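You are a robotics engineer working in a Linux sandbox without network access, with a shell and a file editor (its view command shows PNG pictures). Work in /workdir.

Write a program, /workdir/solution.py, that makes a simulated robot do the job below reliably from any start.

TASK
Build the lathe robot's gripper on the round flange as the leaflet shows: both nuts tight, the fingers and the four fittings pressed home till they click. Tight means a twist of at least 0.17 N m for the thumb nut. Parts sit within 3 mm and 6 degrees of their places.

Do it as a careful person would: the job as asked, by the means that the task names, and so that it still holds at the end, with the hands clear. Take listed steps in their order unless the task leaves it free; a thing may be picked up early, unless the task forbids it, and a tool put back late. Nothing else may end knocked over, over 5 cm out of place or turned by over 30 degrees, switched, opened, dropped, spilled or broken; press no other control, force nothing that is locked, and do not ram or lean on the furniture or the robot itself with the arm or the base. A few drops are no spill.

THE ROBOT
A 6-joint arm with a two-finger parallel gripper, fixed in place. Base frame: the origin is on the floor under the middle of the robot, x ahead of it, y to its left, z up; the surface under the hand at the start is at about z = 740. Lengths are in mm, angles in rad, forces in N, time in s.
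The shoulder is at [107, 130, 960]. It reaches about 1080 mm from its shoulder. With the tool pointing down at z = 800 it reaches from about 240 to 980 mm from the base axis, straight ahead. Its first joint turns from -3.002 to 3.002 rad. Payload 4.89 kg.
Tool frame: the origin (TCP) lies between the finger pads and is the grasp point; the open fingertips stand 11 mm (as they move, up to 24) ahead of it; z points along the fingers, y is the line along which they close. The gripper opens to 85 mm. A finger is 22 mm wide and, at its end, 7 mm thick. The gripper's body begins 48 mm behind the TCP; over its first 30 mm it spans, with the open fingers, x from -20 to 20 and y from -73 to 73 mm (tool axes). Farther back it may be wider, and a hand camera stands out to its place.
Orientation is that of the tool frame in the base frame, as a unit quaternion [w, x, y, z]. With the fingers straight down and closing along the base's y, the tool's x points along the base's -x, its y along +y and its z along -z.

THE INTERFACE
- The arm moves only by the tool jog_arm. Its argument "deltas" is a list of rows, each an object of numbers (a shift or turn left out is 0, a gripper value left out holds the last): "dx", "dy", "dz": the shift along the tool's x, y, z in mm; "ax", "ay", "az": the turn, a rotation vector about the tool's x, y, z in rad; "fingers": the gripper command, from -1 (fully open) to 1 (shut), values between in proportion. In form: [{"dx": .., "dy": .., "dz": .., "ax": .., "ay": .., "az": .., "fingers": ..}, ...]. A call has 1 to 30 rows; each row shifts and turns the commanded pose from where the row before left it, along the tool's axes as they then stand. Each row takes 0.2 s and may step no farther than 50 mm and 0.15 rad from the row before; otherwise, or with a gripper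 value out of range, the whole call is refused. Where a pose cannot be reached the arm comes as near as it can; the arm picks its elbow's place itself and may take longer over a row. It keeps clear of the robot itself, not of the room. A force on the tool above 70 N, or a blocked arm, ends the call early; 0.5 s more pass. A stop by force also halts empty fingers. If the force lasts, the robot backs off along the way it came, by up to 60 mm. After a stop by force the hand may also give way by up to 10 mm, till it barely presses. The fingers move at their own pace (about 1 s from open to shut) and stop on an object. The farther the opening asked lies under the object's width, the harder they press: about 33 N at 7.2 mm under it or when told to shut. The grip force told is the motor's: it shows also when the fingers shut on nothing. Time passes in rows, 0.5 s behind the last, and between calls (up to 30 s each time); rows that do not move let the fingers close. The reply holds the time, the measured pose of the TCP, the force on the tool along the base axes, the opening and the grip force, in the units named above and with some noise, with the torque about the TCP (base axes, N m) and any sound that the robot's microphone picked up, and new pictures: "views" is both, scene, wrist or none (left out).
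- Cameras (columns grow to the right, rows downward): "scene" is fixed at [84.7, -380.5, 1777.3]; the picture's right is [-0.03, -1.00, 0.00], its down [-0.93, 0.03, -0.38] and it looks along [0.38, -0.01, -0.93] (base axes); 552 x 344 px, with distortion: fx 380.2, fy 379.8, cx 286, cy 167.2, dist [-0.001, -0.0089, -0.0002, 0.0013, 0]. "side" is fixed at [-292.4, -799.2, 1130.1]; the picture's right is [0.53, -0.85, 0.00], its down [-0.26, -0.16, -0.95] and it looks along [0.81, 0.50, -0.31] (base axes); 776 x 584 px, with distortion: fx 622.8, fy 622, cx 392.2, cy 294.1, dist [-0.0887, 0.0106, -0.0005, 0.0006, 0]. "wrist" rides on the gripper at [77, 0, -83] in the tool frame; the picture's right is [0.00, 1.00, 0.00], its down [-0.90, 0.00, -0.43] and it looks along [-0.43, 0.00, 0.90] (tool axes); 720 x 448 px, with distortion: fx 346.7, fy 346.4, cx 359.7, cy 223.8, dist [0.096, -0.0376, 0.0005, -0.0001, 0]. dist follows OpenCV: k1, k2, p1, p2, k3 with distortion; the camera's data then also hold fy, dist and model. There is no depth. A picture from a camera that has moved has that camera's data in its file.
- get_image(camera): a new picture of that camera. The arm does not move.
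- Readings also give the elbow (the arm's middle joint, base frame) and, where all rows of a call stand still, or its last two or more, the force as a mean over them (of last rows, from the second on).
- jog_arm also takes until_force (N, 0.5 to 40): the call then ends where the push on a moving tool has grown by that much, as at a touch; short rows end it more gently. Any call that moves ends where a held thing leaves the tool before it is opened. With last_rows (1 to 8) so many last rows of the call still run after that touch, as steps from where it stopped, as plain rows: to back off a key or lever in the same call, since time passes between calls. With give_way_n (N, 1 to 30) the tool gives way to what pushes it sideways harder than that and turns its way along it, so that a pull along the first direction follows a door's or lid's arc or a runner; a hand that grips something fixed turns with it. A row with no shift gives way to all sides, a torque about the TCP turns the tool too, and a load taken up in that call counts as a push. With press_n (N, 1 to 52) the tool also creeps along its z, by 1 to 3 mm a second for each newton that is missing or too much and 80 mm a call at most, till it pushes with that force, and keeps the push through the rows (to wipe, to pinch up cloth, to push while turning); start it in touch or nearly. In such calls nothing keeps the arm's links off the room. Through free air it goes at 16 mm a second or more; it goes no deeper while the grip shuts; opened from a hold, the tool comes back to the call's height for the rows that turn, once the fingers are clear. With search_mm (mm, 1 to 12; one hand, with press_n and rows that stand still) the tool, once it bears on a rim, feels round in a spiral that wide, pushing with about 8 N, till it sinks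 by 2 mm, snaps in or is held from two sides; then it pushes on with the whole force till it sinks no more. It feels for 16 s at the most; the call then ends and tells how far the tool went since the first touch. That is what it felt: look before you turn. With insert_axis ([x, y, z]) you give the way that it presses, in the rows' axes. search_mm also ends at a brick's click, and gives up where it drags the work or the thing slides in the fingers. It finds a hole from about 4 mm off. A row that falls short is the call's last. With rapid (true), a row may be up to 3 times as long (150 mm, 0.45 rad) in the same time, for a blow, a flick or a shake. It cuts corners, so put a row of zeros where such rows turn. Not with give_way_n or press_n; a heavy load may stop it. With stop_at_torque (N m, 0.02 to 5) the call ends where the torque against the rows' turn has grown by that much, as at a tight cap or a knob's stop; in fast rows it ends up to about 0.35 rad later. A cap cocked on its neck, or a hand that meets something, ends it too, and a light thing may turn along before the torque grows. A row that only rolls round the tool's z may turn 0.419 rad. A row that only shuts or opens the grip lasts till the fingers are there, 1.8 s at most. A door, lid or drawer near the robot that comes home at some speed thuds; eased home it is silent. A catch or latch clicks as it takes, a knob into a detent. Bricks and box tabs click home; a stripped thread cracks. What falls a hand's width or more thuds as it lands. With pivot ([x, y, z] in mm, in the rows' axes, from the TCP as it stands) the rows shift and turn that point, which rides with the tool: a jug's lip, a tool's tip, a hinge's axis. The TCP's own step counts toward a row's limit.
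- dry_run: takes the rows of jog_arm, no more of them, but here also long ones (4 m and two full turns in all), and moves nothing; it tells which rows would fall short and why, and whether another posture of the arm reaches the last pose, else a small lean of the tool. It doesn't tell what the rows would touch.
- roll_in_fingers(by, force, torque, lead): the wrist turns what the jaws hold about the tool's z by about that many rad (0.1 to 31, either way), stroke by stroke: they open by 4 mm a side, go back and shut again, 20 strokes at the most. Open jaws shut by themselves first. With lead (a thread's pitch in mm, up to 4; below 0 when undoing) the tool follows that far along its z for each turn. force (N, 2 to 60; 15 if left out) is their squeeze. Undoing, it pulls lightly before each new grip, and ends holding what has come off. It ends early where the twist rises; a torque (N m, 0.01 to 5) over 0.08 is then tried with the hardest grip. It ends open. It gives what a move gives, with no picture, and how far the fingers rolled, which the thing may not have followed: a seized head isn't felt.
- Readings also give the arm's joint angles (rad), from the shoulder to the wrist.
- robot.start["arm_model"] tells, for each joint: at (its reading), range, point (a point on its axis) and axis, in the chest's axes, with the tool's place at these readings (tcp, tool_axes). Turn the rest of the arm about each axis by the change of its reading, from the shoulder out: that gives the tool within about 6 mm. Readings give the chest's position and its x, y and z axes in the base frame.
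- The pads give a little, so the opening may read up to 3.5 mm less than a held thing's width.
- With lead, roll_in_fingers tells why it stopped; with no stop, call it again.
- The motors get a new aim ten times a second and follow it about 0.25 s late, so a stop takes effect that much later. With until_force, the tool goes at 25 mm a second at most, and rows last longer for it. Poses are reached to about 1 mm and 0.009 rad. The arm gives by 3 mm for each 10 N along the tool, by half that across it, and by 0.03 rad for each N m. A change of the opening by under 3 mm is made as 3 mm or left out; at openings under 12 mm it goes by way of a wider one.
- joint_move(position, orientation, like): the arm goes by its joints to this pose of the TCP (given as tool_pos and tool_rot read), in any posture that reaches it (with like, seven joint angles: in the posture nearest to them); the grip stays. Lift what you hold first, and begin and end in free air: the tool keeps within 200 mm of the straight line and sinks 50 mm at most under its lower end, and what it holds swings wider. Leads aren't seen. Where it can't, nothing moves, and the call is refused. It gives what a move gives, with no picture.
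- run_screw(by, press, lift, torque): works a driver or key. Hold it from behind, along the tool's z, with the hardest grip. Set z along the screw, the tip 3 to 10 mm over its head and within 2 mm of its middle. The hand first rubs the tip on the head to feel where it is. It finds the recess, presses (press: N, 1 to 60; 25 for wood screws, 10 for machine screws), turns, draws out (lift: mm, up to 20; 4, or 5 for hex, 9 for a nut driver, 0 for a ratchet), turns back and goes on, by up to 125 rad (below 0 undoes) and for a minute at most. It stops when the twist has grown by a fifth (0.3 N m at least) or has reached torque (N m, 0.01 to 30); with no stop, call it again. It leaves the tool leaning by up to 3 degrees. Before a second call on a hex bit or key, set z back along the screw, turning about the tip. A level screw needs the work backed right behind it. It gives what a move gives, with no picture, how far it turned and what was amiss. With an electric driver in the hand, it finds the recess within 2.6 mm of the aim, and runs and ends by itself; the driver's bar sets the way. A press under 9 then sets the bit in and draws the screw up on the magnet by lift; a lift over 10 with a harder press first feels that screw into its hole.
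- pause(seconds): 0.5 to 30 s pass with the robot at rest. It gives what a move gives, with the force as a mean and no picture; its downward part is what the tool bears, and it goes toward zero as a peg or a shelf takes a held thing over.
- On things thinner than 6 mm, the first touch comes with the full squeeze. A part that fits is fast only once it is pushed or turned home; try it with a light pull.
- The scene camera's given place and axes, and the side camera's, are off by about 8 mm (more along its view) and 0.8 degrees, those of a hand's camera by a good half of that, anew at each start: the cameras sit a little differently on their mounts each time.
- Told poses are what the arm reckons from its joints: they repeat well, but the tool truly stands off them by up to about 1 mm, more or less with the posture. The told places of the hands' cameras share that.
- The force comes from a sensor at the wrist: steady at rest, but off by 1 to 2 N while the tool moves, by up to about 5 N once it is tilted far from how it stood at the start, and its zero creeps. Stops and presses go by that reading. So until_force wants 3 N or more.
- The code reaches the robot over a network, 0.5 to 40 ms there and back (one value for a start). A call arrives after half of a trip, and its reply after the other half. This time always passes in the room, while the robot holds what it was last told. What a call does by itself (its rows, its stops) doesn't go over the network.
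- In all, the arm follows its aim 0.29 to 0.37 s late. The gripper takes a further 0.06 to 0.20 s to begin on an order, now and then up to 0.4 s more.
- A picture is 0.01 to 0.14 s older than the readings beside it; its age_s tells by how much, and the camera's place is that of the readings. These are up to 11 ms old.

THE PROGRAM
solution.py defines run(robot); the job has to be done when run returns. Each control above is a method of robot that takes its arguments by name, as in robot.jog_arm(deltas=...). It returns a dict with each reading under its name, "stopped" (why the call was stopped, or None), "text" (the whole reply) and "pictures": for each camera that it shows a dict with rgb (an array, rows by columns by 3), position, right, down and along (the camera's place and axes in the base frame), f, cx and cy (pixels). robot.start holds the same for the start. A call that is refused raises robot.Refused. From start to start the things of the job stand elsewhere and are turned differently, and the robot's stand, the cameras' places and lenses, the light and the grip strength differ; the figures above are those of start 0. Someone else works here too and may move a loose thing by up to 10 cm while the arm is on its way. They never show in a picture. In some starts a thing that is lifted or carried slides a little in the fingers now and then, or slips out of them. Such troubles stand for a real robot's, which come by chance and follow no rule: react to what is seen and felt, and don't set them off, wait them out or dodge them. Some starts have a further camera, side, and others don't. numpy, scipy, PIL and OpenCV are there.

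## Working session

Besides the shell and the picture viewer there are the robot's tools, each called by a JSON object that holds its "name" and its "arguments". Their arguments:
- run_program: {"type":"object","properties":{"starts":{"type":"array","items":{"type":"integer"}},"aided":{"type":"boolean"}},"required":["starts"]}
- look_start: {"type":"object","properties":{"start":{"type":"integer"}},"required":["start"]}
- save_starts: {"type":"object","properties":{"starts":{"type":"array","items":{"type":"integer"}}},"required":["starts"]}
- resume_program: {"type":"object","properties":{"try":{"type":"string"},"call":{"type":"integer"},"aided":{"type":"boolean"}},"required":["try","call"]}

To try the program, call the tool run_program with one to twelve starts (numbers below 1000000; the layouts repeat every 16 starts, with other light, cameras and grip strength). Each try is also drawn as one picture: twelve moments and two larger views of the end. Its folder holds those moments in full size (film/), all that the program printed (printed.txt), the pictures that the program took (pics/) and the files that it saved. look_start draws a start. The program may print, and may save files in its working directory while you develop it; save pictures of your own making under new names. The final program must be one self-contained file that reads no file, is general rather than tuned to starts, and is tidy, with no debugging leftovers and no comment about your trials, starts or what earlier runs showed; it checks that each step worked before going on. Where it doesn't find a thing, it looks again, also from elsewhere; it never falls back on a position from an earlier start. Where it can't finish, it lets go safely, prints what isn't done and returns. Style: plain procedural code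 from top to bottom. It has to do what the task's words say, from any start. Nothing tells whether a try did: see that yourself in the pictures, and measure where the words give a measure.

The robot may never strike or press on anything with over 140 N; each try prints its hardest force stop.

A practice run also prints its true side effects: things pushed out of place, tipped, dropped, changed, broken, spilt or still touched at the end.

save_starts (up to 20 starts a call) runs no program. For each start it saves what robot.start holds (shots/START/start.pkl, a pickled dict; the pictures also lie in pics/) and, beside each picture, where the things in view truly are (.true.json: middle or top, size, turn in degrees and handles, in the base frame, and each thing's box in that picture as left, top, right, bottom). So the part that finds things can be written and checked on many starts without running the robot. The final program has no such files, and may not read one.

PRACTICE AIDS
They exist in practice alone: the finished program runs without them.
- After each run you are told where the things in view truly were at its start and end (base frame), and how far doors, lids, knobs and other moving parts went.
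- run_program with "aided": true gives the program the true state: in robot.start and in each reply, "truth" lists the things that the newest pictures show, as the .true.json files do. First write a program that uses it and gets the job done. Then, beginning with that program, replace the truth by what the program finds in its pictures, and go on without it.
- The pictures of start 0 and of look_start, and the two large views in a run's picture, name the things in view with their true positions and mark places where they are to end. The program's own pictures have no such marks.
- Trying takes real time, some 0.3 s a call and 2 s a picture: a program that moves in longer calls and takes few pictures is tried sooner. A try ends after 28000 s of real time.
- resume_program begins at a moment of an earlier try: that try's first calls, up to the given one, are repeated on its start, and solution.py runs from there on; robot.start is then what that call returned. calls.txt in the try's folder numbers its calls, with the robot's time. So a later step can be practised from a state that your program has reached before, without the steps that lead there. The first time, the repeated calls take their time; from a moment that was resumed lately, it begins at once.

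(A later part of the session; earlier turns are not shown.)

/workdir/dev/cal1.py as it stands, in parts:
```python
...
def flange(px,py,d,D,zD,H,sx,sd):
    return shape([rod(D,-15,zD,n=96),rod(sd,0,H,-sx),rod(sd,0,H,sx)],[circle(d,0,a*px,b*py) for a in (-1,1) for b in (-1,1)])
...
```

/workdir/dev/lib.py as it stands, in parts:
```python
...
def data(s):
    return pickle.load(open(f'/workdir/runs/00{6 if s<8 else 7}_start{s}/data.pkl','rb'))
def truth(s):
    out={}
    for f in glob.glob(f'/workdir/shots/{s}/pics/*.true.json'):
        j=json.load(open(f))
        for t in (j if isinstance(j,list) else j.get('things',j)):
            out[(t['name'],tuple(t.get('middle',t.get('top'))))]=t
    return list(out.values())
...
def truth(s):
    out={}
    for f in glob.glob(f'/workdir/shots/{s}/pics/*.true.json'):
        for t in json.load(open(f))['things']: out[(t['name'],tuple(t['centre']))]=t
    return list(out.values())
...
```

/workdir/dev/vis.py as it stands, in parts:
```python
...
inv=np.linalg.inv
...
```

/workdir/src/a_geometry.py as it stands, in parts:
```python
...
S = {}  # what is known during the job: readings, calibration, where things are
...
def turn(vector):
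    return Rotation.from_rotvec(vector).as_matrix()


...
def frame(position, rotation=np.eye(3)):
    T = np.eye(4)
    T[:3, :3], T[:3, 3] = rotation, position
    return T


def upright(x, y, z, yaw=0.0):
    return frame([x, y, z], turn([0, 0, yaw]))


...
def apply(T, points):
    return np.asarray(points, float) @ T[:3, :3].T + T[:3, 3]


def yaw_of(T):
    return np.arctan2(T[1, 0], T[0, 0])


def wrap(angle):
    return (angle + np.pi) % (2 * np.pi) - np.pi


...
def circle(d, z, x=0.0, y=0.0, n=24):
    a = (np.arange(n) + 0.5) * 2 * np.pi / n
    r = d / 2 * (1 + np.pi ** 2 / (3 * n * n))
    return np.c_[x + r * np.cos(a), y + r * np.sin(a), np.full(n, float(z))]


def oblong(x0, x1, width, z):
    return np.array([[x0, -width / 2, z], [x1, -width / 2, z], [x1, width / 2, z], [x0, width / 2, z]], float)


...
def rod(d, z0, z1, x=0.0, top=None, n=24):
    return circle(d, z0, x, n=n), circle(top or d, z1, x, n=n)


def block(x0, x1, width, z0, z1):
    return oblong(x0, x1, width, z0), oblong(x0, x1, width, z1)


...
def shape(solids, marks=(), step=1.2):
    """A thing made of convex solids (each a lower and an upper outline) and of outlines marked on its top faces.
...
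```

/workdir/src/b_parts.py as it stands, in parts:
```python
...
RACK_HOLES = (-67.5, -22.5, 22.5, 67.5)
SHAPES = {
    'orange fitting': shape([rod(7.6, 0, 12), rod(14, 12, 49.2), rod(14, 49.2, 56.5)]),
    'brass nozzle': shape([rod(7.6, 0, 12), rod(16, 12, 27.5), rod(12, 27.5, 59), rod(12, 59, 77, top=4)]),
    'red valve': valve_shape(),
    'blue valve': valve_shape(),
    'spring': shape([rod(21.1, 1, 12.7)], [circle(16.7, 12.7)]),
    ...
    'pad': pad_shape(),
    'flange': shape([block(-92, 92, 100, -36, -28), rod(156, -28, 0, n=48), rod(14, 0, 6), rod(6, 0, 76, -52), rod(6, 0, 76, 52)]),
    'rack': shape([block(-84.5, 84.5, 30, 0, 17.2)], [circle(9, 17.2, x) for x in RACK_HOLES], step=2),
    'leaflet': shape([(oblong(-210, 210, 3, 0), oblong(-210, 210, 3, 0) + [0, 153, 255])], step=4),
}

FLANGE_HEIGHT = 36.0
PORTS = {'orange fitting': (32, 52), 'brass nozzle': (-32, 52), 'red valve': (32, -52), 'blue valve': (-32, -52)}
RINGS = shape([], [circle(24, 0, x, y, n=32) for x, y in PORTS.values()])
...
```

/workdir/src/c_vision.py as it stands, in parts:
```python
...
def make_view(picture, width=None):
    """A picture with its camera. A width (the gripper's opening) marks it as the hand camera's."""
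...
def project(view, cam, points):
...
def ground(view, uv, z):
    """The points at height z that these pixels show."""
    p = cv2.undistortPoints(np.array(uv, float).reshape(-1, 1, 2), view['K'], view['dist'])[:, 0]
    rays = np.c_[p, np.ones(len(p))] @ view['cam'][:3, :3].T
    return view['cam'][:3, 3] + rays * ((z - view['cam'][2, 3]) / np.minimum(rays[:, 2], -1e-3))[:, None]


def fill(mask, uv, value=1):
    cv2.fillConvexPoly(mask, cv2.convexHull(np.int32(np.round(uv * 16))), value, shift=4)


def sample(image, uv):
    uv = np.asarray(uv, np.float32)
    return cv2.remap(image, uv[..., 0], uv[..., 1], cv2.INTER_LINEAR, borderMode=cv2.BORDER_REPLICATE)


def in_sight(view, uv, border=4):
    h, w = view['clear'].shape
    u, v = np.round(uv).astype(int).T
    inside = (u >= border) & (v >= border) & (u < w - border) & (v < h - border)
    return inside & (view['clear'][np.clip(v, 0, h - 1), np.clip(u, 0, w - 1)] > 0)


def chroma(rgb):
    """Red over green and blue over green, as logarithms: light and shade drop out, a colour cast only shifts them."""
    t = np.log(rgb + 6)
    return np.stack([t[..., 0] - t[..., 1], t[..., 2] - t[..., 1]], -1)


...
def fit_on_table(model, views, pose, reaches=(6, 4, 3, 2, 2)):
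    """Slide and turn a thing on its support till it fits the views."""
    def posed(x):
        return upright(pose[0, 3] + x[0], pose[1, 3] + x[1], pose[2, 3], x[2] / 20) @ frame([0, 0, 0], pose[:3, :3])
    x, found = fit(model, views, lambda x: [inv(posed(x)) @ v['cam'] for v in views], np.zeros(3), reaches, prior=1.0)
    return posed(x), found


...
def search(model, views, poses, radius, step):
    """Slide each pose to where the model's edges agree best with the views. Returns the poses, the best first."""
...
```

View /workdir/dev/o.png

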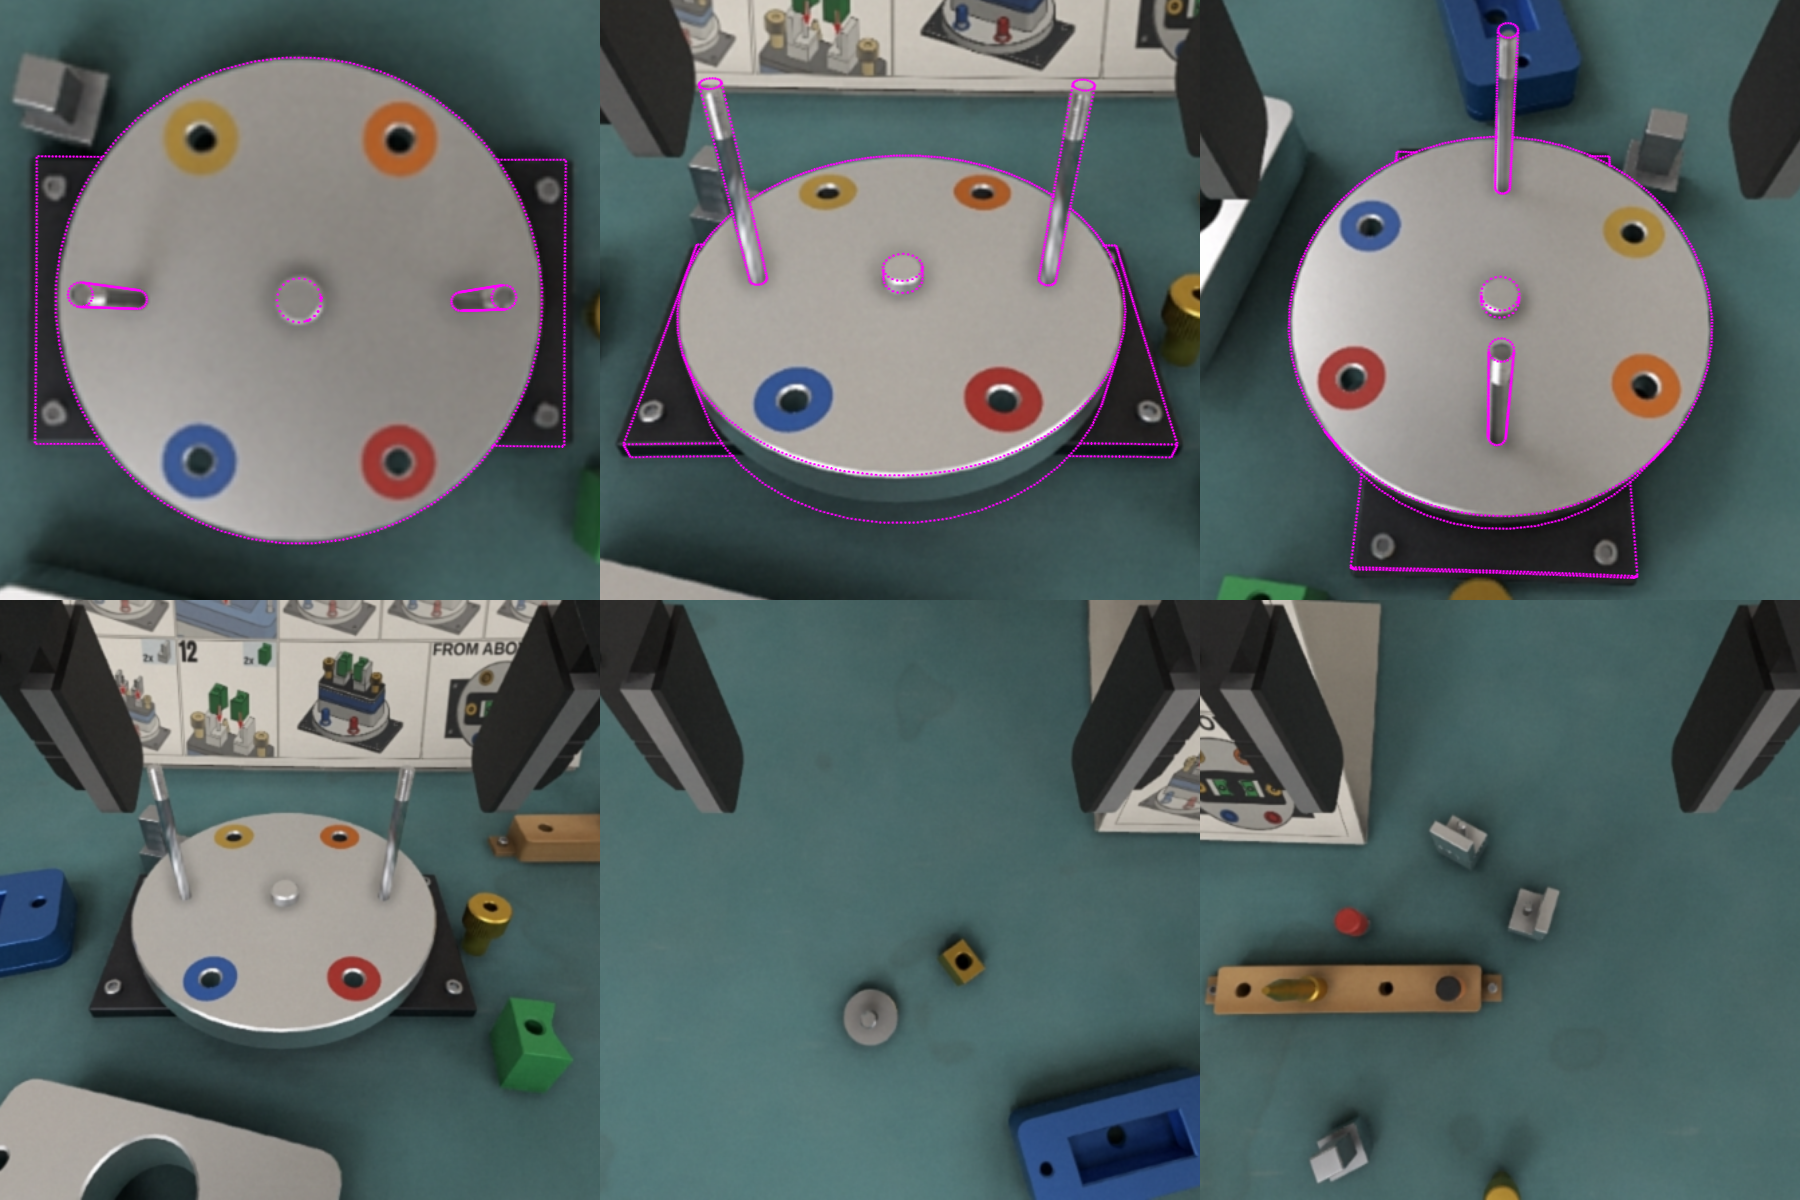

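```bash
cd /workdir && python - <<'EOF'
p='src/b_parts.py';t=open(p).read()
t=t.replace("block(-92, 92, 100, -36, -28), rod(156, -28, 0, n=48)","block(-94, 94, 100, -36, -28), rod(156, -15, 0, n=48)")
t=t.replace("""    'leaflet': shape([(oblong(-210, 210, 3, 0), oblong(-210, 210, 3, 0) + [0, 153, 255])], step=4),
""","""    'leaflet': shape([(oblong(-210, 210, 260, 0) + [0, 130, 0], oblong(-210, 210, 6, 255) + [0, 155, 0])], step=4),
""")
t=t.replace("shape([block(-84.5, 84.5, 30, 0, 17.2)]","shape([block(-98, 98, 16, 0, 3), block(-84.5, 84.5, 30, 0, 17.2)]")
t=t.replace('''
FLANGE_HEIGHT''','''
# Each part's number, colour, and in how many turns it looks the same (0: it is round).
PARTS = {
    'housing': (1, 'grey', 2), 'jaw guide': (1, 'blue', 2), 'cover': (1, 'grey', 2),
    'orange fitting': (1, 'orange', 0), 'brass nozzle': (1, 'brass', 0), 'red valve': (1, 'red', 0), 'blue valve': (1, 'blue', 0),
    'spring': (1, 'grey', 0), 'piston': (1, 'grey', 0), 'wedge': (1, 'brass', 2), 'jaw': (2, 'grey', 1),
    'nut': (2, 'brass', 0), 'finger': (2, 'grey', 1), 'pad': (2, 'green', 1),
}
PLATES = ('housing', 'jaw guide', 'cover')
COLOURS = {'table': (-0.33, 0.03), 'grey': (0, 0), 'brass': (0.28, -1.1), 'green': (-0.93, -0.77), 'blue': (-0.6, 0.66),
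           'red': (1.17, 0.03), 'wood': (0.28, -0.42), 'orange': (0.6, -0.87)}

FLANGE_HEIGHT''',1)
open(p,'w').write(t)
EOF
cat > src/d_scene.py <<'EOF'


# ---------------------------------------------------------------- finding the things on the table

def colour_at(view, colour):
    """Where the view shows this colour."""
    if 'labels' not in view:
        tint = chroma(cv2.GaussianBlur(view['rgb'], (0, 0), 0.8)) - S['white']
        view['labels'] = norm(tint[:, :, None] - np.array(list(COLOURS.values()), np.float32), axis=3).argmin(2)
    return (view['labels'] == list(COLOURS).index(colour)) & (view['clear'] > 0)


def outline(view, kind, pose, margin=0):
    """The pixels that a thing covers."""
    mask = np.zeros_like(view['clear'])
    for low, high in SHAPES[kind]['solids']:
        points = np.vstack([low + (high - low) * s for s in np.linspace(0, 1, 12 if kind == 'leaflet' else 2)])
        if kind == 'leaflet':
            points = np.vstack([points + (np.roll(points, 1, 0) - points) * s for s in np.linspace(0, 1, 12)])
        points = apply(pose, points)
        points = points[(points - view['cam'][:3, 3]) @ view['cam'][:3, 2] > 10]
        if len(points) > 2:
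            fill(mask, project(view, view['cam'], points))
    return cv2.dilate(mask, np.ones((2 * margin + 1,) * 2, np.uint8)) > 0


def find_leaflet(views):
    """The leaflet stands where a strip as long as it is hides the table, behind the flange."""
    step = 5.0
    x, y = np.arange(-600, 601, step), np.arange(100, 460, step)
    grid = np.dstack([*np.meshgrid(x, y), np.full((len(y), len(x)), -FLANGE_HEIGHT)])
    hidden, bare = np.zeros(grid.shape[:2], bool), np.zeros(grid.shape[:2], bool)
    for view in views:
        uv = project(view, view['cam'], apply(S['flange'], grid.reshape(-1, 3)))
        table = sample(np.float32(colour_at(view, 'table')), uv.reshape(len(y), -1, 2)) > 0.5
        seen = in_sight(view, uv).reshape(len(y), -1)
        hidden |= seen & ~table
        bare |= seen & table
    evidence = np.float32(np.where(bare, -1, hidden))
    best, pose = 0.3, None
    for yaw in np.radians(np.arange(-30, 31, 1.0)):
        s = np.arange(-260, 261, step)
        a, b = (np.dstack(np.meshgrid(s, s)) @ turn([0, 0, yaw])[:2, :2]).transpose(2, 0, 1)
        inside = (abs(a) < 210) & (b > 0) & (b < 50)
        kernel = np.float32(np.where(inside, 1, -1.0 * ((abs(a) < 250) & (b > -40) & (b < 50))))
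        score = cv2.filter2D(evidence, -1, kernel / abs(kernel).sum(), borderType=cv2.BORDER_CONSTANT)
        k = np.unravel_index(score.argmax(), score.shape)
        if score[k] > best:
            best, pose = score[k], S['flange'] @ upright(*grid[k], yaw)
    return pose
EOF
cat >> dev/lib.py <<'EOF'
def setup(s):
    d=data(s);F,C,M=pickle.load(open('/workdir/dev/cals.pkl','rb'))[s]
    S.clear();S.update(table=F[2,3]-36,correction=C,mount=M,flange=F,things=[])
    V=[make_view(v[1],v[3]) for v in d['views']]
    S['white']=np.mean([np.median(chroma(sample(v['rgb'],project(v,v['cam'],apply(F,circle(60,0)))[None]))[0],0) for v in V[:8]],0)
    return V
EOF
cat > dev/t6.py <<'EOF'
from lib import *
ims=[]
for s in range(16):
    V=setup(s);F=S['flange'];t=time.time()
    L=find_leaflet(V)
    R=inv(F)@L;print(s,R[:3,3],np.degrees(yaw_of(R)).round(),round(time.time()-t,1))
    st=pickle.load(open(f'../shots/{s}/start.pkl','rb'))
    for v in (make_view(st['pictures']['scene']),V[3],V[12]):
      if s%4==1:
        im=v['rgb'][:,:,::-1].astype(np.uint8).copy()
        m=outline(v,'leaflet',L).astype(np.uint8)
        cv2.drawContours(im,cv2.findContours(m,0,2)[0],-1,(255,0,255),1)
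        ims.append(cv2.resize(im,(552,344)))
grid(ims,3,'o.png')
EOF
cd dev; python t6.py
```

```text
0 [ 35. 190. -36.] 0.0 1.2
1 [-30. 200. -36.] 1.0 1.1
2 [-60. 195. -36.] 8.0 1.1
3 [ 30. 210. -36.] 3.0 1.1
4 [-40. 205. -36.] -3.0 1.1
5 [-65. 200. -36.] -3.0 1.1
6 [ 40. 210. -36.] -5.0 1.2
7 [ 25. 200. -36.] 1.0 1.1
8 [-25. 210. -36.] -6.0 1.1
9 [-55. 185. -36.] 6.0 1.1
10 [ 25. 215. -36.] 4.0 1.1
11 [  0. 200. -36.] 0.0 1.1
12 [ 85. 220. -36.] 4.0 1.1
13 [ 10. 185. -36.] -1.0 1.1
14 [ 55. 165. -36.] -6.0 1.1
15 [ 40. 205. -36.] 6.0 1.1
```

View /workdir/dev/o.png

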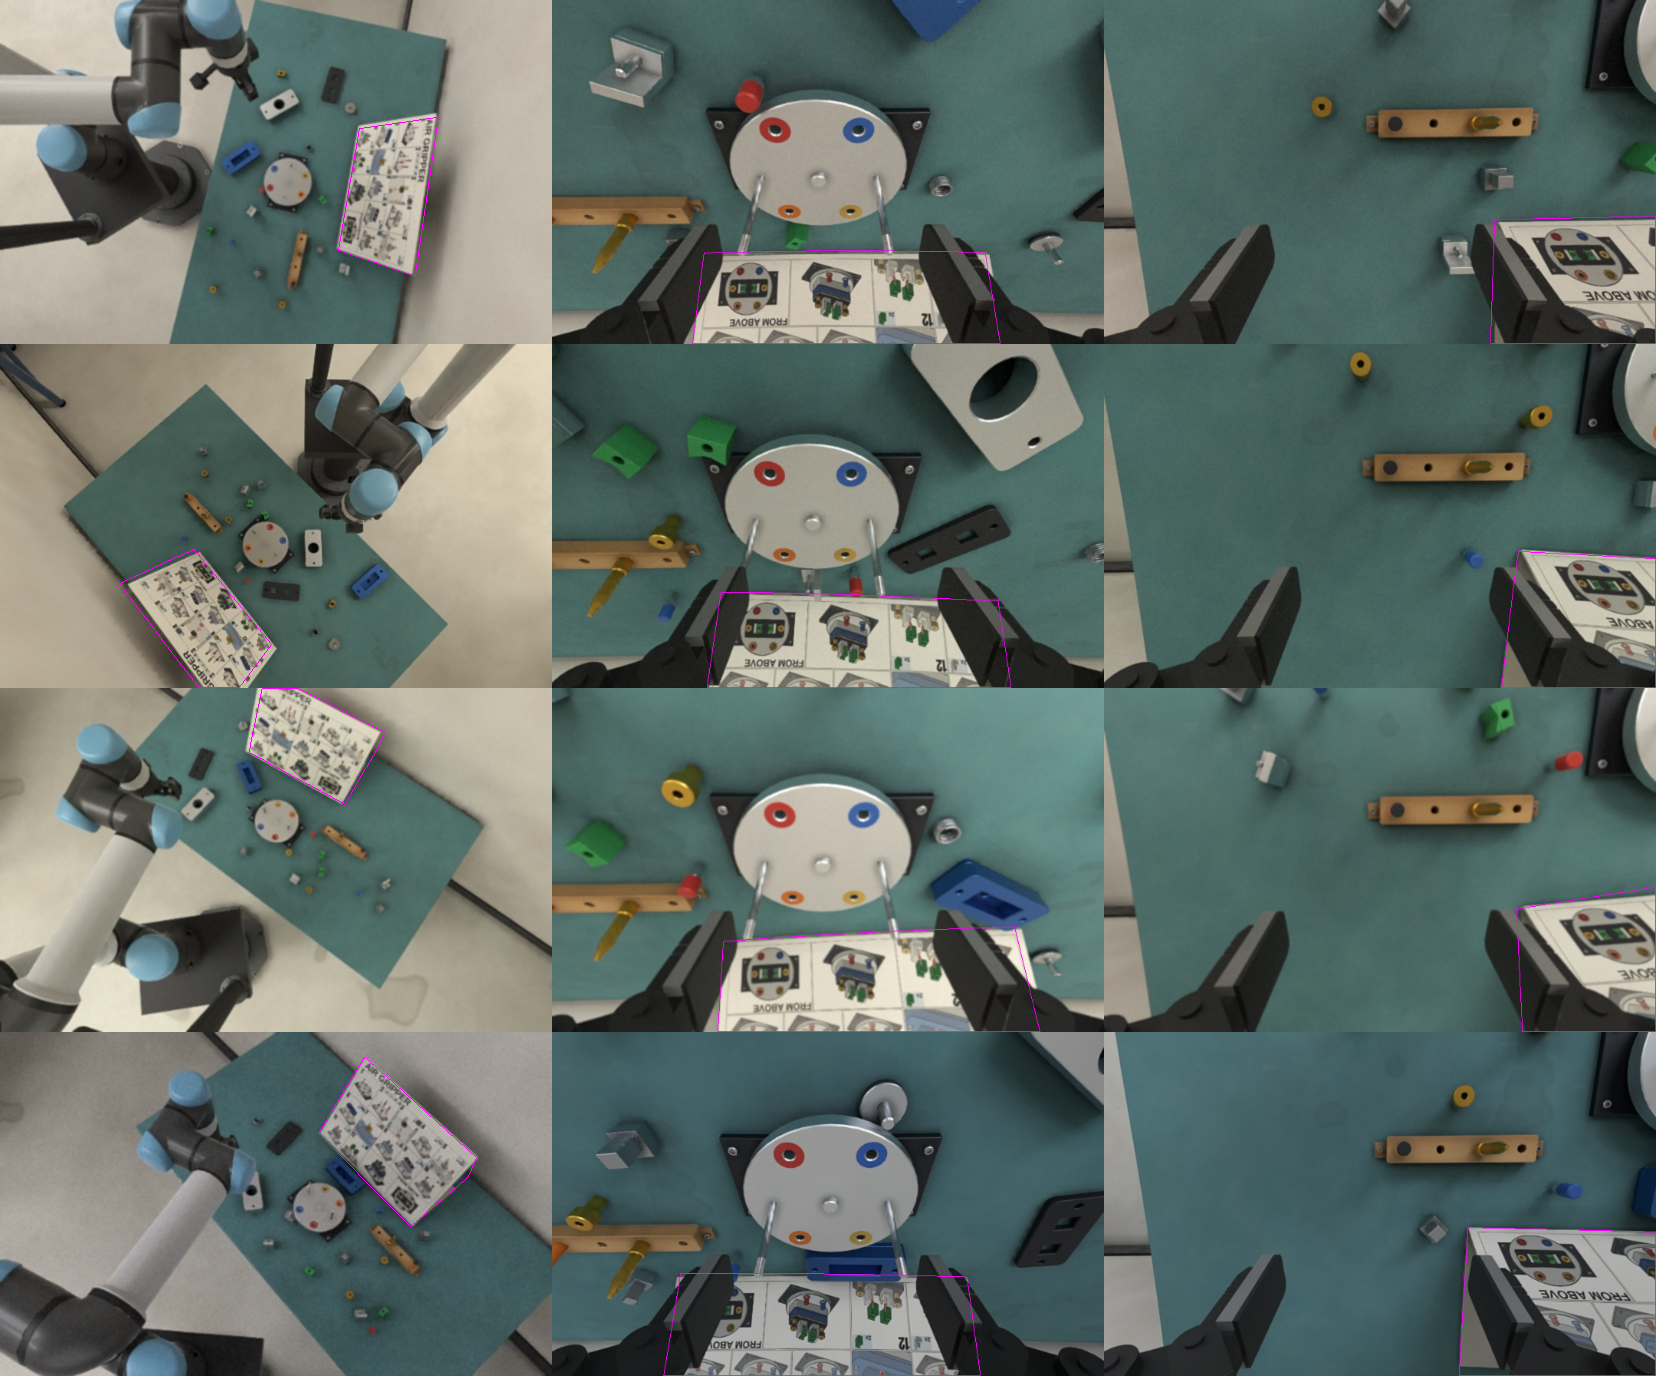

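```bash
cd /workdir && sed -i 's/oblong(-210, 210, 260, 0)/oblong(-216, 216, 260, 0)/; s/oblong(-210, 210, 6, 255)/oblong(-216, 216, 6, 255)/' src/b_parts.py && sed -i 's/abs(a) < 210/abs(a) < 216/' src/d_scene.py && cat >> src/d_scene.py <<'EOF'


def stances(kind, spot):
    """A part standing on the table at this spot, in all its turns."""
    alike = PARTS[kind][2] if kind in PARTS else 2
    step = 15 if height_of(kind) > 30 or kind == 'wedge' else 6
    return [upright(*spot[:2], S['table'], yaw) for yaw in np.radians(np.arange(0, 360 / alike, step) if alike else [0])]


def height_of(kind):
    return SHAPES[kind]['cloud'][:, 2].max()


def middle_of(kind, pose):
    return apply(pose, [0, 0, height_of(kind) / 2])


def shown(view, kind, pose):
    """The share of a thing's outline that lies in the view, clear of the fingers."""
    return in_sight(view, project(view, view['cam'], apply(pose, SHAPES[kind]['cloud']))).mean()


def unexplained(view, colour, but=None):
    """The pixels of this colour that belong to no known thing."""
    mask = colour_at(view, colour)
    for thing in S['things']:
        if thing is not but:
            key = thing['kind'], thing['pose'].tobytes()
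            if key not in view:
                view[key] = outline(view, thing['kind'], thing['pose'], 8 if thing['kind'] == 'leaflet' else 3)
            mask = mask & ~view[key]
    return cv2.morphologyEx(np.uint8(mask), cv2.MORPH_OPEN, np.ones((4, 4), np.uint8))


def patches(view, colour):
    """The unexplained patches of a colour that lie on the table: their masks, middles (pixels) and areas (mm2)."""
    loose = unexplained(view, colour)
    count, labels, stats, middles = cv2.connectedComponentsWithStats(cv2.dilate(loose, np.ones((7, 7), np.uint8)))
    for i in range(1, count):
        mask = (labels == i) & (loose > 0)
        spot = ground(view, middles[i], S['table'] + 15)[0]
        sight = spot - view['cam'][:3, 3]
        area = mask.sum() * ((sight @ view['cam'][:3, 2]) / view['K'][0, 0]) ** 2
        rim = (labels == i) & ~mask
        if 60 < area < 14000 and norm(sight) < 520 and colour_at(view, 'table')[rim].mean() > 0.25:
            yield mask, middles[i], area


def identify(views, view, mask, middle, kinds):
    """The part, of these kinds, that explains a patch best: a mark from 0 to 1, the kind and its pose."""
    best = (0.0, None, None)
    for kind in kinds:
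        spot = ground(view, middle, S['table'] + 0.65 * height_of(kind))[0]
        tries = stances(kind, spot)
        others = [v for v in views if v is not view and shown(v, kind, tries[0]) > 0.9]
        chosen = [view] + sorted(others, key=lambda v: norm(v['cam'][:3, 3] - spot))[:2]
        large = kind in PLATES or kind == 'rack'
        for pose in search(SHAPES[kind], chosen, tries, *((36, 3) if large else (14, 1.4)))[:1 if large else 4]:
            pose, found = fit_on_table(SHAPES[kind], chosen, pose, (6, 4, 3, 2) if large else (3, 2, 2))
            mark = found * outline(view, kind, pose, 1)[mask].mean()
            if 'log' in S: S['log'].append((round(mark, 2), round(found, 2), kind, pose[:2, 3].round(), round(np.degrees(yaw_of(pose))), len(chosen)))
            if mark > best[0]:
                best = mark, kind, pose
    return best


def take_stock(views):
    """Add to the known things whatever stands unexplained in these views."""
    for large in (True, False):
        for colour in list(COLOURS)[1:]:
            kinds = [k for k in PARTS if PARTS[k][1] == colour and (k in PLATES) == large]
            if large and colour == 'wood':
                kinds = ['rack']
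            tried = []
            while kinds:
                todo = [(view, *patch) for view in views for patch in patches(view, colour)
                        if (patch[2] > 2000) == large and (id(view), *patch[1].round()) not in tried]
                if not todo:
                    break
                view, mask, middle, area = max(todo, key=lambda p: (cut_off(p[0], p[1]) * -1, p[3]))
                tried.append((id(view), *middle.round()))
                mark, kind, pose = identify(views, view, mask, middle, kinds)
                if 'log' in S: S['all'].append((colour, mark, kind, pose, area, view, sorted(S['log'], key=lambda l: -l[0]))); S['log'] = []
                if mark > 0.3:
                    S['things'].append(dict(kind=kind, pose=pose, mark=mark))
                    if kind == 'rack':
                        look_in_rack(views, pose)


def cut_off(view, mask):
    rim = cv2.dilate(np.uint8(mask), np.ones((7, 7), np.uint8)) > 0
    return bool((view['clear'][rim] == 0).any() or rim[[0, -1]].any() or rim[:, [0, -1]].any())


def look_in_rack(views, rack):
    """Which hole of the rack holds which fitting."""
    for kind in PORTS:
        results = []
        for x in RACK_HOLES:
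            pose = rack @ frame([x, 0, 5])
            chosen = [v for v in views if shown(v, kind, pose) > 0.9]
            masks = [outline(v, kind, pose) for v in chosen]
            tinted = max([colour_at(v, PARTS[kind][1])[m].mean() for v, m in zip(chosen, masks)], default=0)
            results.append((tinted, pose))
        tinted, pose = max(results, key=lambda r: r[0])
        if 'log' in S: print(kind, np.round([r[0] for r in results], 2))
        if tinted > 0.15:
            S['things'].append(dict(kind=kind, pose=pose, mark=tinted))
EOF
cat > dev/t7.py <<'EOF'
from lib import *
NM={'coil spring':'spring','cylinder housing':'housing','brass wedge':'wedge','cover plate':'cover','sliding jaw':'jaw','grip pad':'pad','gripper finger':'finger','thumb nut':'nut','red air valve':'red valve'}
for s in map(int,sys.argv[1:]):
    V=setup(s);F=S['flange'];t=time.time()
    L=find_leaflet(V)
    S['things']=[dict(kind='flange',pose=F),dict(kind='leaflet',pose=L)]
    S['log']=[];S['all']=[]
    take_stock(V[:1]+V[8:])
    print('start',s,round(time.time()-t,1),'s',len(S['things']))
    T=truth(s);used=set()
    for col,mark,kind,pose,area,view,log in S['all']:
        if kind is None: print('  none',col,area);continue
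        k=min(range(len(T)),key=lambda k:norm(np.array(T[k]['centre'][:2])-pose[:2,3]));tt=T[k]
        d=norm(np.array(tt['centre'][:2])-pose[:2,3]);nm=NM.get(tt['name'],tt['name'])
        sym=PARTS.get(kind,(0,0,0))[2];dy=np.degrees(wrap((yaw_of(pose)-np.radians(tt['yaw']))*sym))/max(sym,1)
        rival=[l for l in log if l[2]!=kind or (sym and abs(wrap(np.radians(l[4]-np.degrees(yaw_of(pose)))*sym))>0.4)][:1]
        ok=(d<3 and nm==kind and abs(dy)<5) or (d>15 and kind in('blue valve','rack'))
        if ok and mark>0.3: used.add(k) if d<3 else 0
        if not ok or mark<0.5 or (rival and rival[0][0]>mark-0.1):
            print('  ','ok ' if ok else 'BAD',col,kind,round(mark,2),round(area),(nm,round(d,1),round(dy)),log[0][1],log[0][5],rival)
    print('   missing',[T[k]['name'] for k in range(len(T)) if k not in used and T[k]['name']!='brass nozzle'])
EOF
cd dev; export OMP_NUM_THREADS=1 OPENBLAS_NUM_THREADS=1; python t7.py 0 1 2 3
```

```text
orange fitting [0.   0.08 0.04 0.02]
brass nozzle [0.   0.   0.59 0.08]
red valve [0. 0. 0. 0.]
blue valve [0. 0. 0. 0.]
start 0 4.7 s 19
   BAD grey housing 0.07 9724 ('piston', np.float64(331.6), 41) 0.28 1 [(np.float64(0.07), np.float64(0.3), 'cover', array([1094.,   -0.]), 44, 1)]
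   ok  grey jaw 0.71 767 ('jaw', np.float64(0.7), 0) 0.71 3 [(np.float64(0.62), np.float64(0.62), 'jaw', array([ 595., -335.]), -148, 3)]
   BAD grey finger 0.33 80 ('finger', np.float64(68.0), 17) 0.33 2 [(np.float64(0.33), np.float64(0.33), 'jaw', array([ 322., -634.]), -20, 2)]
   ok  green pad 0.55 1066 ('pad', np.float64(0.8), 0) 0.55 3 [(np.float64(0.49), np.float64(0.49), 'pad', array([ 363., -368.]), -142, 3)]
   ok  green pad 0.63 529 ('pad', np.float64(1.4), -1) 0.63 1 [(np.float64(0.55), np.float64(0.56), 'pad', array([ 124., -536.]), 49, 1)]
   missing ['brass wedge', 'thumb nut']
orange fitting [0.   0.01 0.04 0.03]
brass nozzle [0.   0.   0.6  0.12]
red valve [0. 0. 0. 0.]
blue valve [0. 0. 0. 0.]
start 1 4.0 s 16
   BAD grey housing 0.08 8716 ('nut', np.float64(291.3), 2) 0.3 1 [(np.float64(0.08), np.float64(0.33), 'cover', array([ 173., -987.]), 45, 1)]
   BAD grey housing 0.05 8131 ('cover', np.float64(296.6), 8) 0.14 1 [(np.float64(0.04), np.float64(0.17), 'cover', array([1106.,  -26.]), 44, 1)]
   ok  grey jaw 0.62 709 ('jaw', np.float64(0.6), -1) 0.62 1 [(np.float64(0.52), np.float64(0.54), 'jaw', array([ 286., -575.]), -87, 1)]
   ok  green pad 0.6 677 ('pad', np.float64(0.7), 0) 0.6 2 [(np.float64(0.5), np.float64(0.55), 'pad', array([ 586., -494.]), 11, 2)]
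   missing ['brass wedge', 'thumb nut', 'thumb nut', 'red air valve']
orange fitting [0.   0.02 0.04 0.03]
brass nozzle [0.   0.   0.62 0.08]
red valve [0. 0. 0. 0.]
blue valve [0. 0. 0. 0.]
start 2 4.4 s 17
   BAD grey housing 0.08 5664 ('nut', np.float64(294.1), 16) 0.26 1 [(np.float64(0.04), np.float64(0.13), 'cover', array([  201., -1000.]), 43, 1)]
   BAD grey cover 0.1 5535 ('spring', np.float64(309.5), -83) 0.27 1 [(np.float64(0.1), np.float64(0.27), 'housing', array([1109.,  -44.]), 46, 1)]
   ok  green pad 0.46 1067 ('pad', np.float64(0.8), 0) 0.46 1 [(np.float64(0.42), np.float64(0.42), 'pad', array([ 614., -752.]), -167, 1)]
   ok  green pad 0.54 492 ('pad', np.float64(0.9), 0) 0.54 1 [(np.float64(0.45), np.float64(0.45), 'pad', array([ 243., -567.]), -103, 1)]
   missing ['brass wedge', 'thumb nut', 'thumb nut']
orange fitting [0.   0.01 0.04 0.03]
brass nozzle [0.   0.   0.6  0.11]
red valve [0. 0. 0. 0.]
blue valve [0. 0. 0. 0.]
start 3 4.1 s 17
   BAD grey housing 0.19 9223 ('pad', np.float64(210.8), -1) 0.33 1 [(np.float64(0.18), np.float64(0.33), 'cover', array([  85., -774.]), 135, 1)]
   BAD grey cover 0.07 9127 ('pad', np.float64(378.1), 88) 0.23 1 [(np.float64(0.07), np.float64(0.23), 'housing', array([ 255., -965.]), 41, 1)]
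   BAD grey housing 0.06 5210 ('cover', np.float64(312.4), -77) 0.14 1 [(np.float64(0.05), np.float64(0.15), 'cover', array([1161.,    3.]), 51, 1)]
   ok  grey jaw 0.66 790 ('jaw', np.float64(0.9), 0) 0.67 3 [(np.float64(0.59), np.float64(0.6), 'jaw', array([ 564., -453.]), 56, 3)]
   ok  green pad 0.54 1161 ('pad', np.float64(0.9), 0) 0.54 3 [(np.float64(0.45), np.float64(0.48), 'pad', array([ 288., -377.]), -82, 3)]
   ok  green pad 0.54 801 ('pad', np.float64(1.6), 0) 0.54 1 [(np.float64(0.49), np.float64(0.49), 'pad', array([ 241., -602.]), 136, 1)]
   missing ['brass wedge', 'thumb nut', 'thumb nut']
```

```bash
cd /workdir && python - <<'EOF'
p='src/d_scene.py';t=open(p).read()
t=t.replace("""        rim = (labels == i) & ~mask
""","""        rim = (grown(mask, 6) & ~grown(mask, 4))
""").replace("    return cv2.dilate(mask, np.ones((2 * margin + 1,) * 2, np.uint8)) > 0\n","    return grown(mask, margin)\n")
t=t.replace("cv2.dilate(loose, np.ones((7, 7), np.uint8)))","np.uint8(grown(loose, 3)))")
t=t.replace("rim = cv2.dilate(np.uint8(mask), np.ones((7, 7), np.uint8)) > 0","rim = grown(mask, 3)")
t=t.replace('''def outline(''','''def grown(mask, pixels):
    return cv2.dilate(np.uint8(mask), np.ones((2 * pixels + 1,) * 2, np.uint8)) > 0


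def outline(''')
t=t.replace("""            results.append((tinted, pose))
""","""            results.append((fit_on_table(SHAPES[kind], chosen, pose, (2, 2))[1] * (tinted > 0.02), pose))
""")
open(p,'w').write(t)
EOF
cd dev; export OMP_NUM_THREADS=1 OPENBLAS_NUM_THREADS=1; sed -i 's/^from lib import \*/from lib import *\nnp.set_printoptions(legacy="1.25")/' t7.py; sed -i 's/rival\[0\]\[0\]>mark-0.1/rival[0][0]>mark-0.05/; s/mark<0.5 or/mark<0.45 or/; s/if not ok or mark/if (not ok and mark>0.2) or ok and (mark/; s/mark-0.05)):/mark-0.05))):/' t7.py; (python t7.py 0 1 2 3 4 5 6 7 > a.txt &  python t7.py 8 9 10 11 12 13 14 15 > b.txt; wait); cat a.txt b.txt | grep -v 'valve \[0. 0. 0. 0.\]'
```

```text
  File "/workdir/dev/t7.py", line 20
    if (not ok and mark>0.2) or ok and (mark<0.45 or (rival and rival[0][0]>mark-0.05):
                                                                                      ^
SyntaxError: invalid syntax
  File "/workdir/dev/t7.py", line 20
    if (not ok and mark>0.2) or ok and (mark<0.45 or (rival and rival[0][0]>mark-0.05):
                                                                                      ^
SyntaxError: invalid syntax
```

```bash
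cd /workdir/dev; export OMP_NUM_THREADS=1 OPENBLAS_NUM_THREADS=1; sed -i 's/mark-0.05):/mark-0.05)):/' t7.py; (python t7.py 0 1 2 3 4 5 6 7 > a.txt &  python t7.py 8 9 10 11 12 13 14 15 > b.txt; wait); cat a.txt b.txt | grep -v 'valve \[0. 0. 0. 0.\]' | cut -c1-170
```

```text
orange fitting [0.   0.13 0.36 0.  ]
brass nozzle [0.   0.   0.74 0.09]
start 0 5.0 s 22
   BAD grey finger 0.33 80 ('finger', 68.0, 17) 0.33 2 [(0.33, 0.33, 'jaw', array([ 322., -634.]), -20, 2)]
   missing []
orange fitting [0.   0.   0.35 0.13]
brass nozzle [0.   0.   0.66 0.15]
start 1 4.3 s 21
   missing []
orange fitting [0.   0.   0.31 0.1 ]
brass nozzle [0.   0.   0.66 0.11]
start 2 5.3 s 22
   ok  green pad 0.46 1067 ('pad', 0.8, 0) 0.46 1 [(0.42, 0.42, 'pad', array([ 614., -752.]), -167, 1)]
   BAD orange orange fitting 0.62 82 ('brass nozzle', 89.6, 0) 0.62 2 []
   missing []
orange fitting [0.   0.   0.34 0.11]
brass nozzle [0.   0.   0.72 0.11]
start 3 4.7 s 21
   ok  green pad 0.54 801 ('pad', 1.6, 0) 0.54 1 [(0.49, 0.49, 'pad', array([ 241., -602.]), 136, 1)]
   missing []
orange fitting [0.6 0.  0.3 0. ]
brass nozzle [0.   0.   0.45 0.  ]
start 4 4.5 s 21
   BAD grey cover 0.27 5313 ('pad', 278.0, -74) 0.42 1 [(0.1, 0.25, 'housing', array([ 207., -849.]), 44, 1)]
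   ok  green pad 0.4 705 ('pad', 0.7, 0) 0.4 2 [(0.37, 0.39, 'pad', array([ 463., -736.]), 30, 2)]
   BAD green pad 0.61 446 ('pad', 9.6, -104) 0.63 1 [(0.45, 0.46, 'pad', array([ 695., -625.]), -154, 1)]
   missing ['grip pad']
orange fitting [0.   0.   0.33 0.  ]
brass nozzle [0.   0.   0.7  0.12]
start 5 4.7 s 21
   BAD grey housing 0.26 9312 ('jaw', 240.5, 25) 0.46 1 [(0.2, 0.36, 'cover', array([  10., -784.]), 135, 1)]
   missing []
orange fitting [0.72 0.17 0.35 0.  ]
brass nozzle [0.   0.   0.64 0.  ]
start 6 4.6 s 20
   ok  green pad 0.55 894 ('pad', 0.7, 0) 0.55 3 [(0.51, 0.51, 'pad', array([ 565., -565.]), 106, 3)]
   missing ['piston']
orange fitting [0.   0.   0.28 0.11]
brass nozzle [0.   0.   0.56 0.07]
start 7 5.3 s 22
   BAD orange orange fitting 0.54 98 ('brass nozzle', 88.6, 0) 0.54 2 []
   missing []
orange fitting [0.   0.11 0.33 0.08]
brass nozzle [0.   0.   0.67 0.1 ]
start 8 5.3 s 22
   ok  green pad 0.59 626 ('pad', 1.1, -1) 0.59 1 [(0.57, 0.58, 'pad', array([ 390., -692.]), 62, 1)]
   BAD orange orange fitting 0.46 126 ('nut', 72.8, 0) 0.46 2 []
   missing []
orange fitting [0.   0.   0.3  0.09]
brass nozzle [0.   0.   0.63 0.1 ]
start 9 4.8 s 21
   BAD grey housing 0.24 9336 ('jaw', 178.9, -59) 0.42 1 [(0.18, 0.33, 'cover', array([ -26., -819.]), 135, 1)]
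   missing []
orange fitting [0.   0.   0.29 0.  ]
brass nozzle [0.   0.   0.67 0.07]
start 10 4.8 s 21
   missing []
orange fitting [0.   0.   0.36 0.1 ]
brass nozzle [0.   0.   0.55 0.1 ]
start 11 4.3 s 22
   ok  green pad 0.51 942 ('pad', 1.0, 0) 0.51 3 [(0.46, 0.46, 'pad', array([ 371., -372.]), -162, 3)]
   BAD orange orange fitting 0.46 67 ('finger', 85.8, 0) 0.46 2 []
   missing []
orange fitting [0.78 0.19 0.37 0.12]
brass nozzle [0.   0.   0.69 0.  ]
start 12 4.7 s 21
   missing []
orange fitting [0.   0.14 0.39 0.  ]
brass nozzle [0.   0.   0.68 0.09]
start 13 5.0 s 22
   BAD grey finger 0.33 104 ('nut', 100.1, -80) 0.33 2 [(0.32, 0.32, 'finger', array([ 392., -632.]), -138, 2)]
   BAD orange orange fitting 0.64 73 ('nut', 83.0, 0) 0.64 2 []
   missing ['brass wedge']
orange fitting [0.   0.   0.37 0.13]
brass nozzle [0.   0.   0.65 0.1 ]
start 14 4.6 s 22
   BAD grey housing 0.24 10002 ('finger', 331.9, 1) 0.44 1 [(0.18, 0.34, 'cover', array([  84., -785.]), 135, 1)]
   ok  green pad 0.5 984 ('pad', 0.9, 0) 0.5 3 [(0.49, 0.49, 'pad', array([ 364., -388.]), 105, 3)]
   BAD orange orange fitting 0.66 76 ('brass nozzle', 88.9, 0) 0.66 2 []
   missing []
orange fitting [0.76 0.   0.32 0.  ]
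brass nozzle [0.   0.   0.62 0.  ]
start 15 4.5 s 21
   BAD grey finger 0.22 517 ('spring', 222.1, 168) 0.35 1 [(0.1, 0.22, 'jaw', array([1144., -137.]), 135, 1)]
   missing []
```

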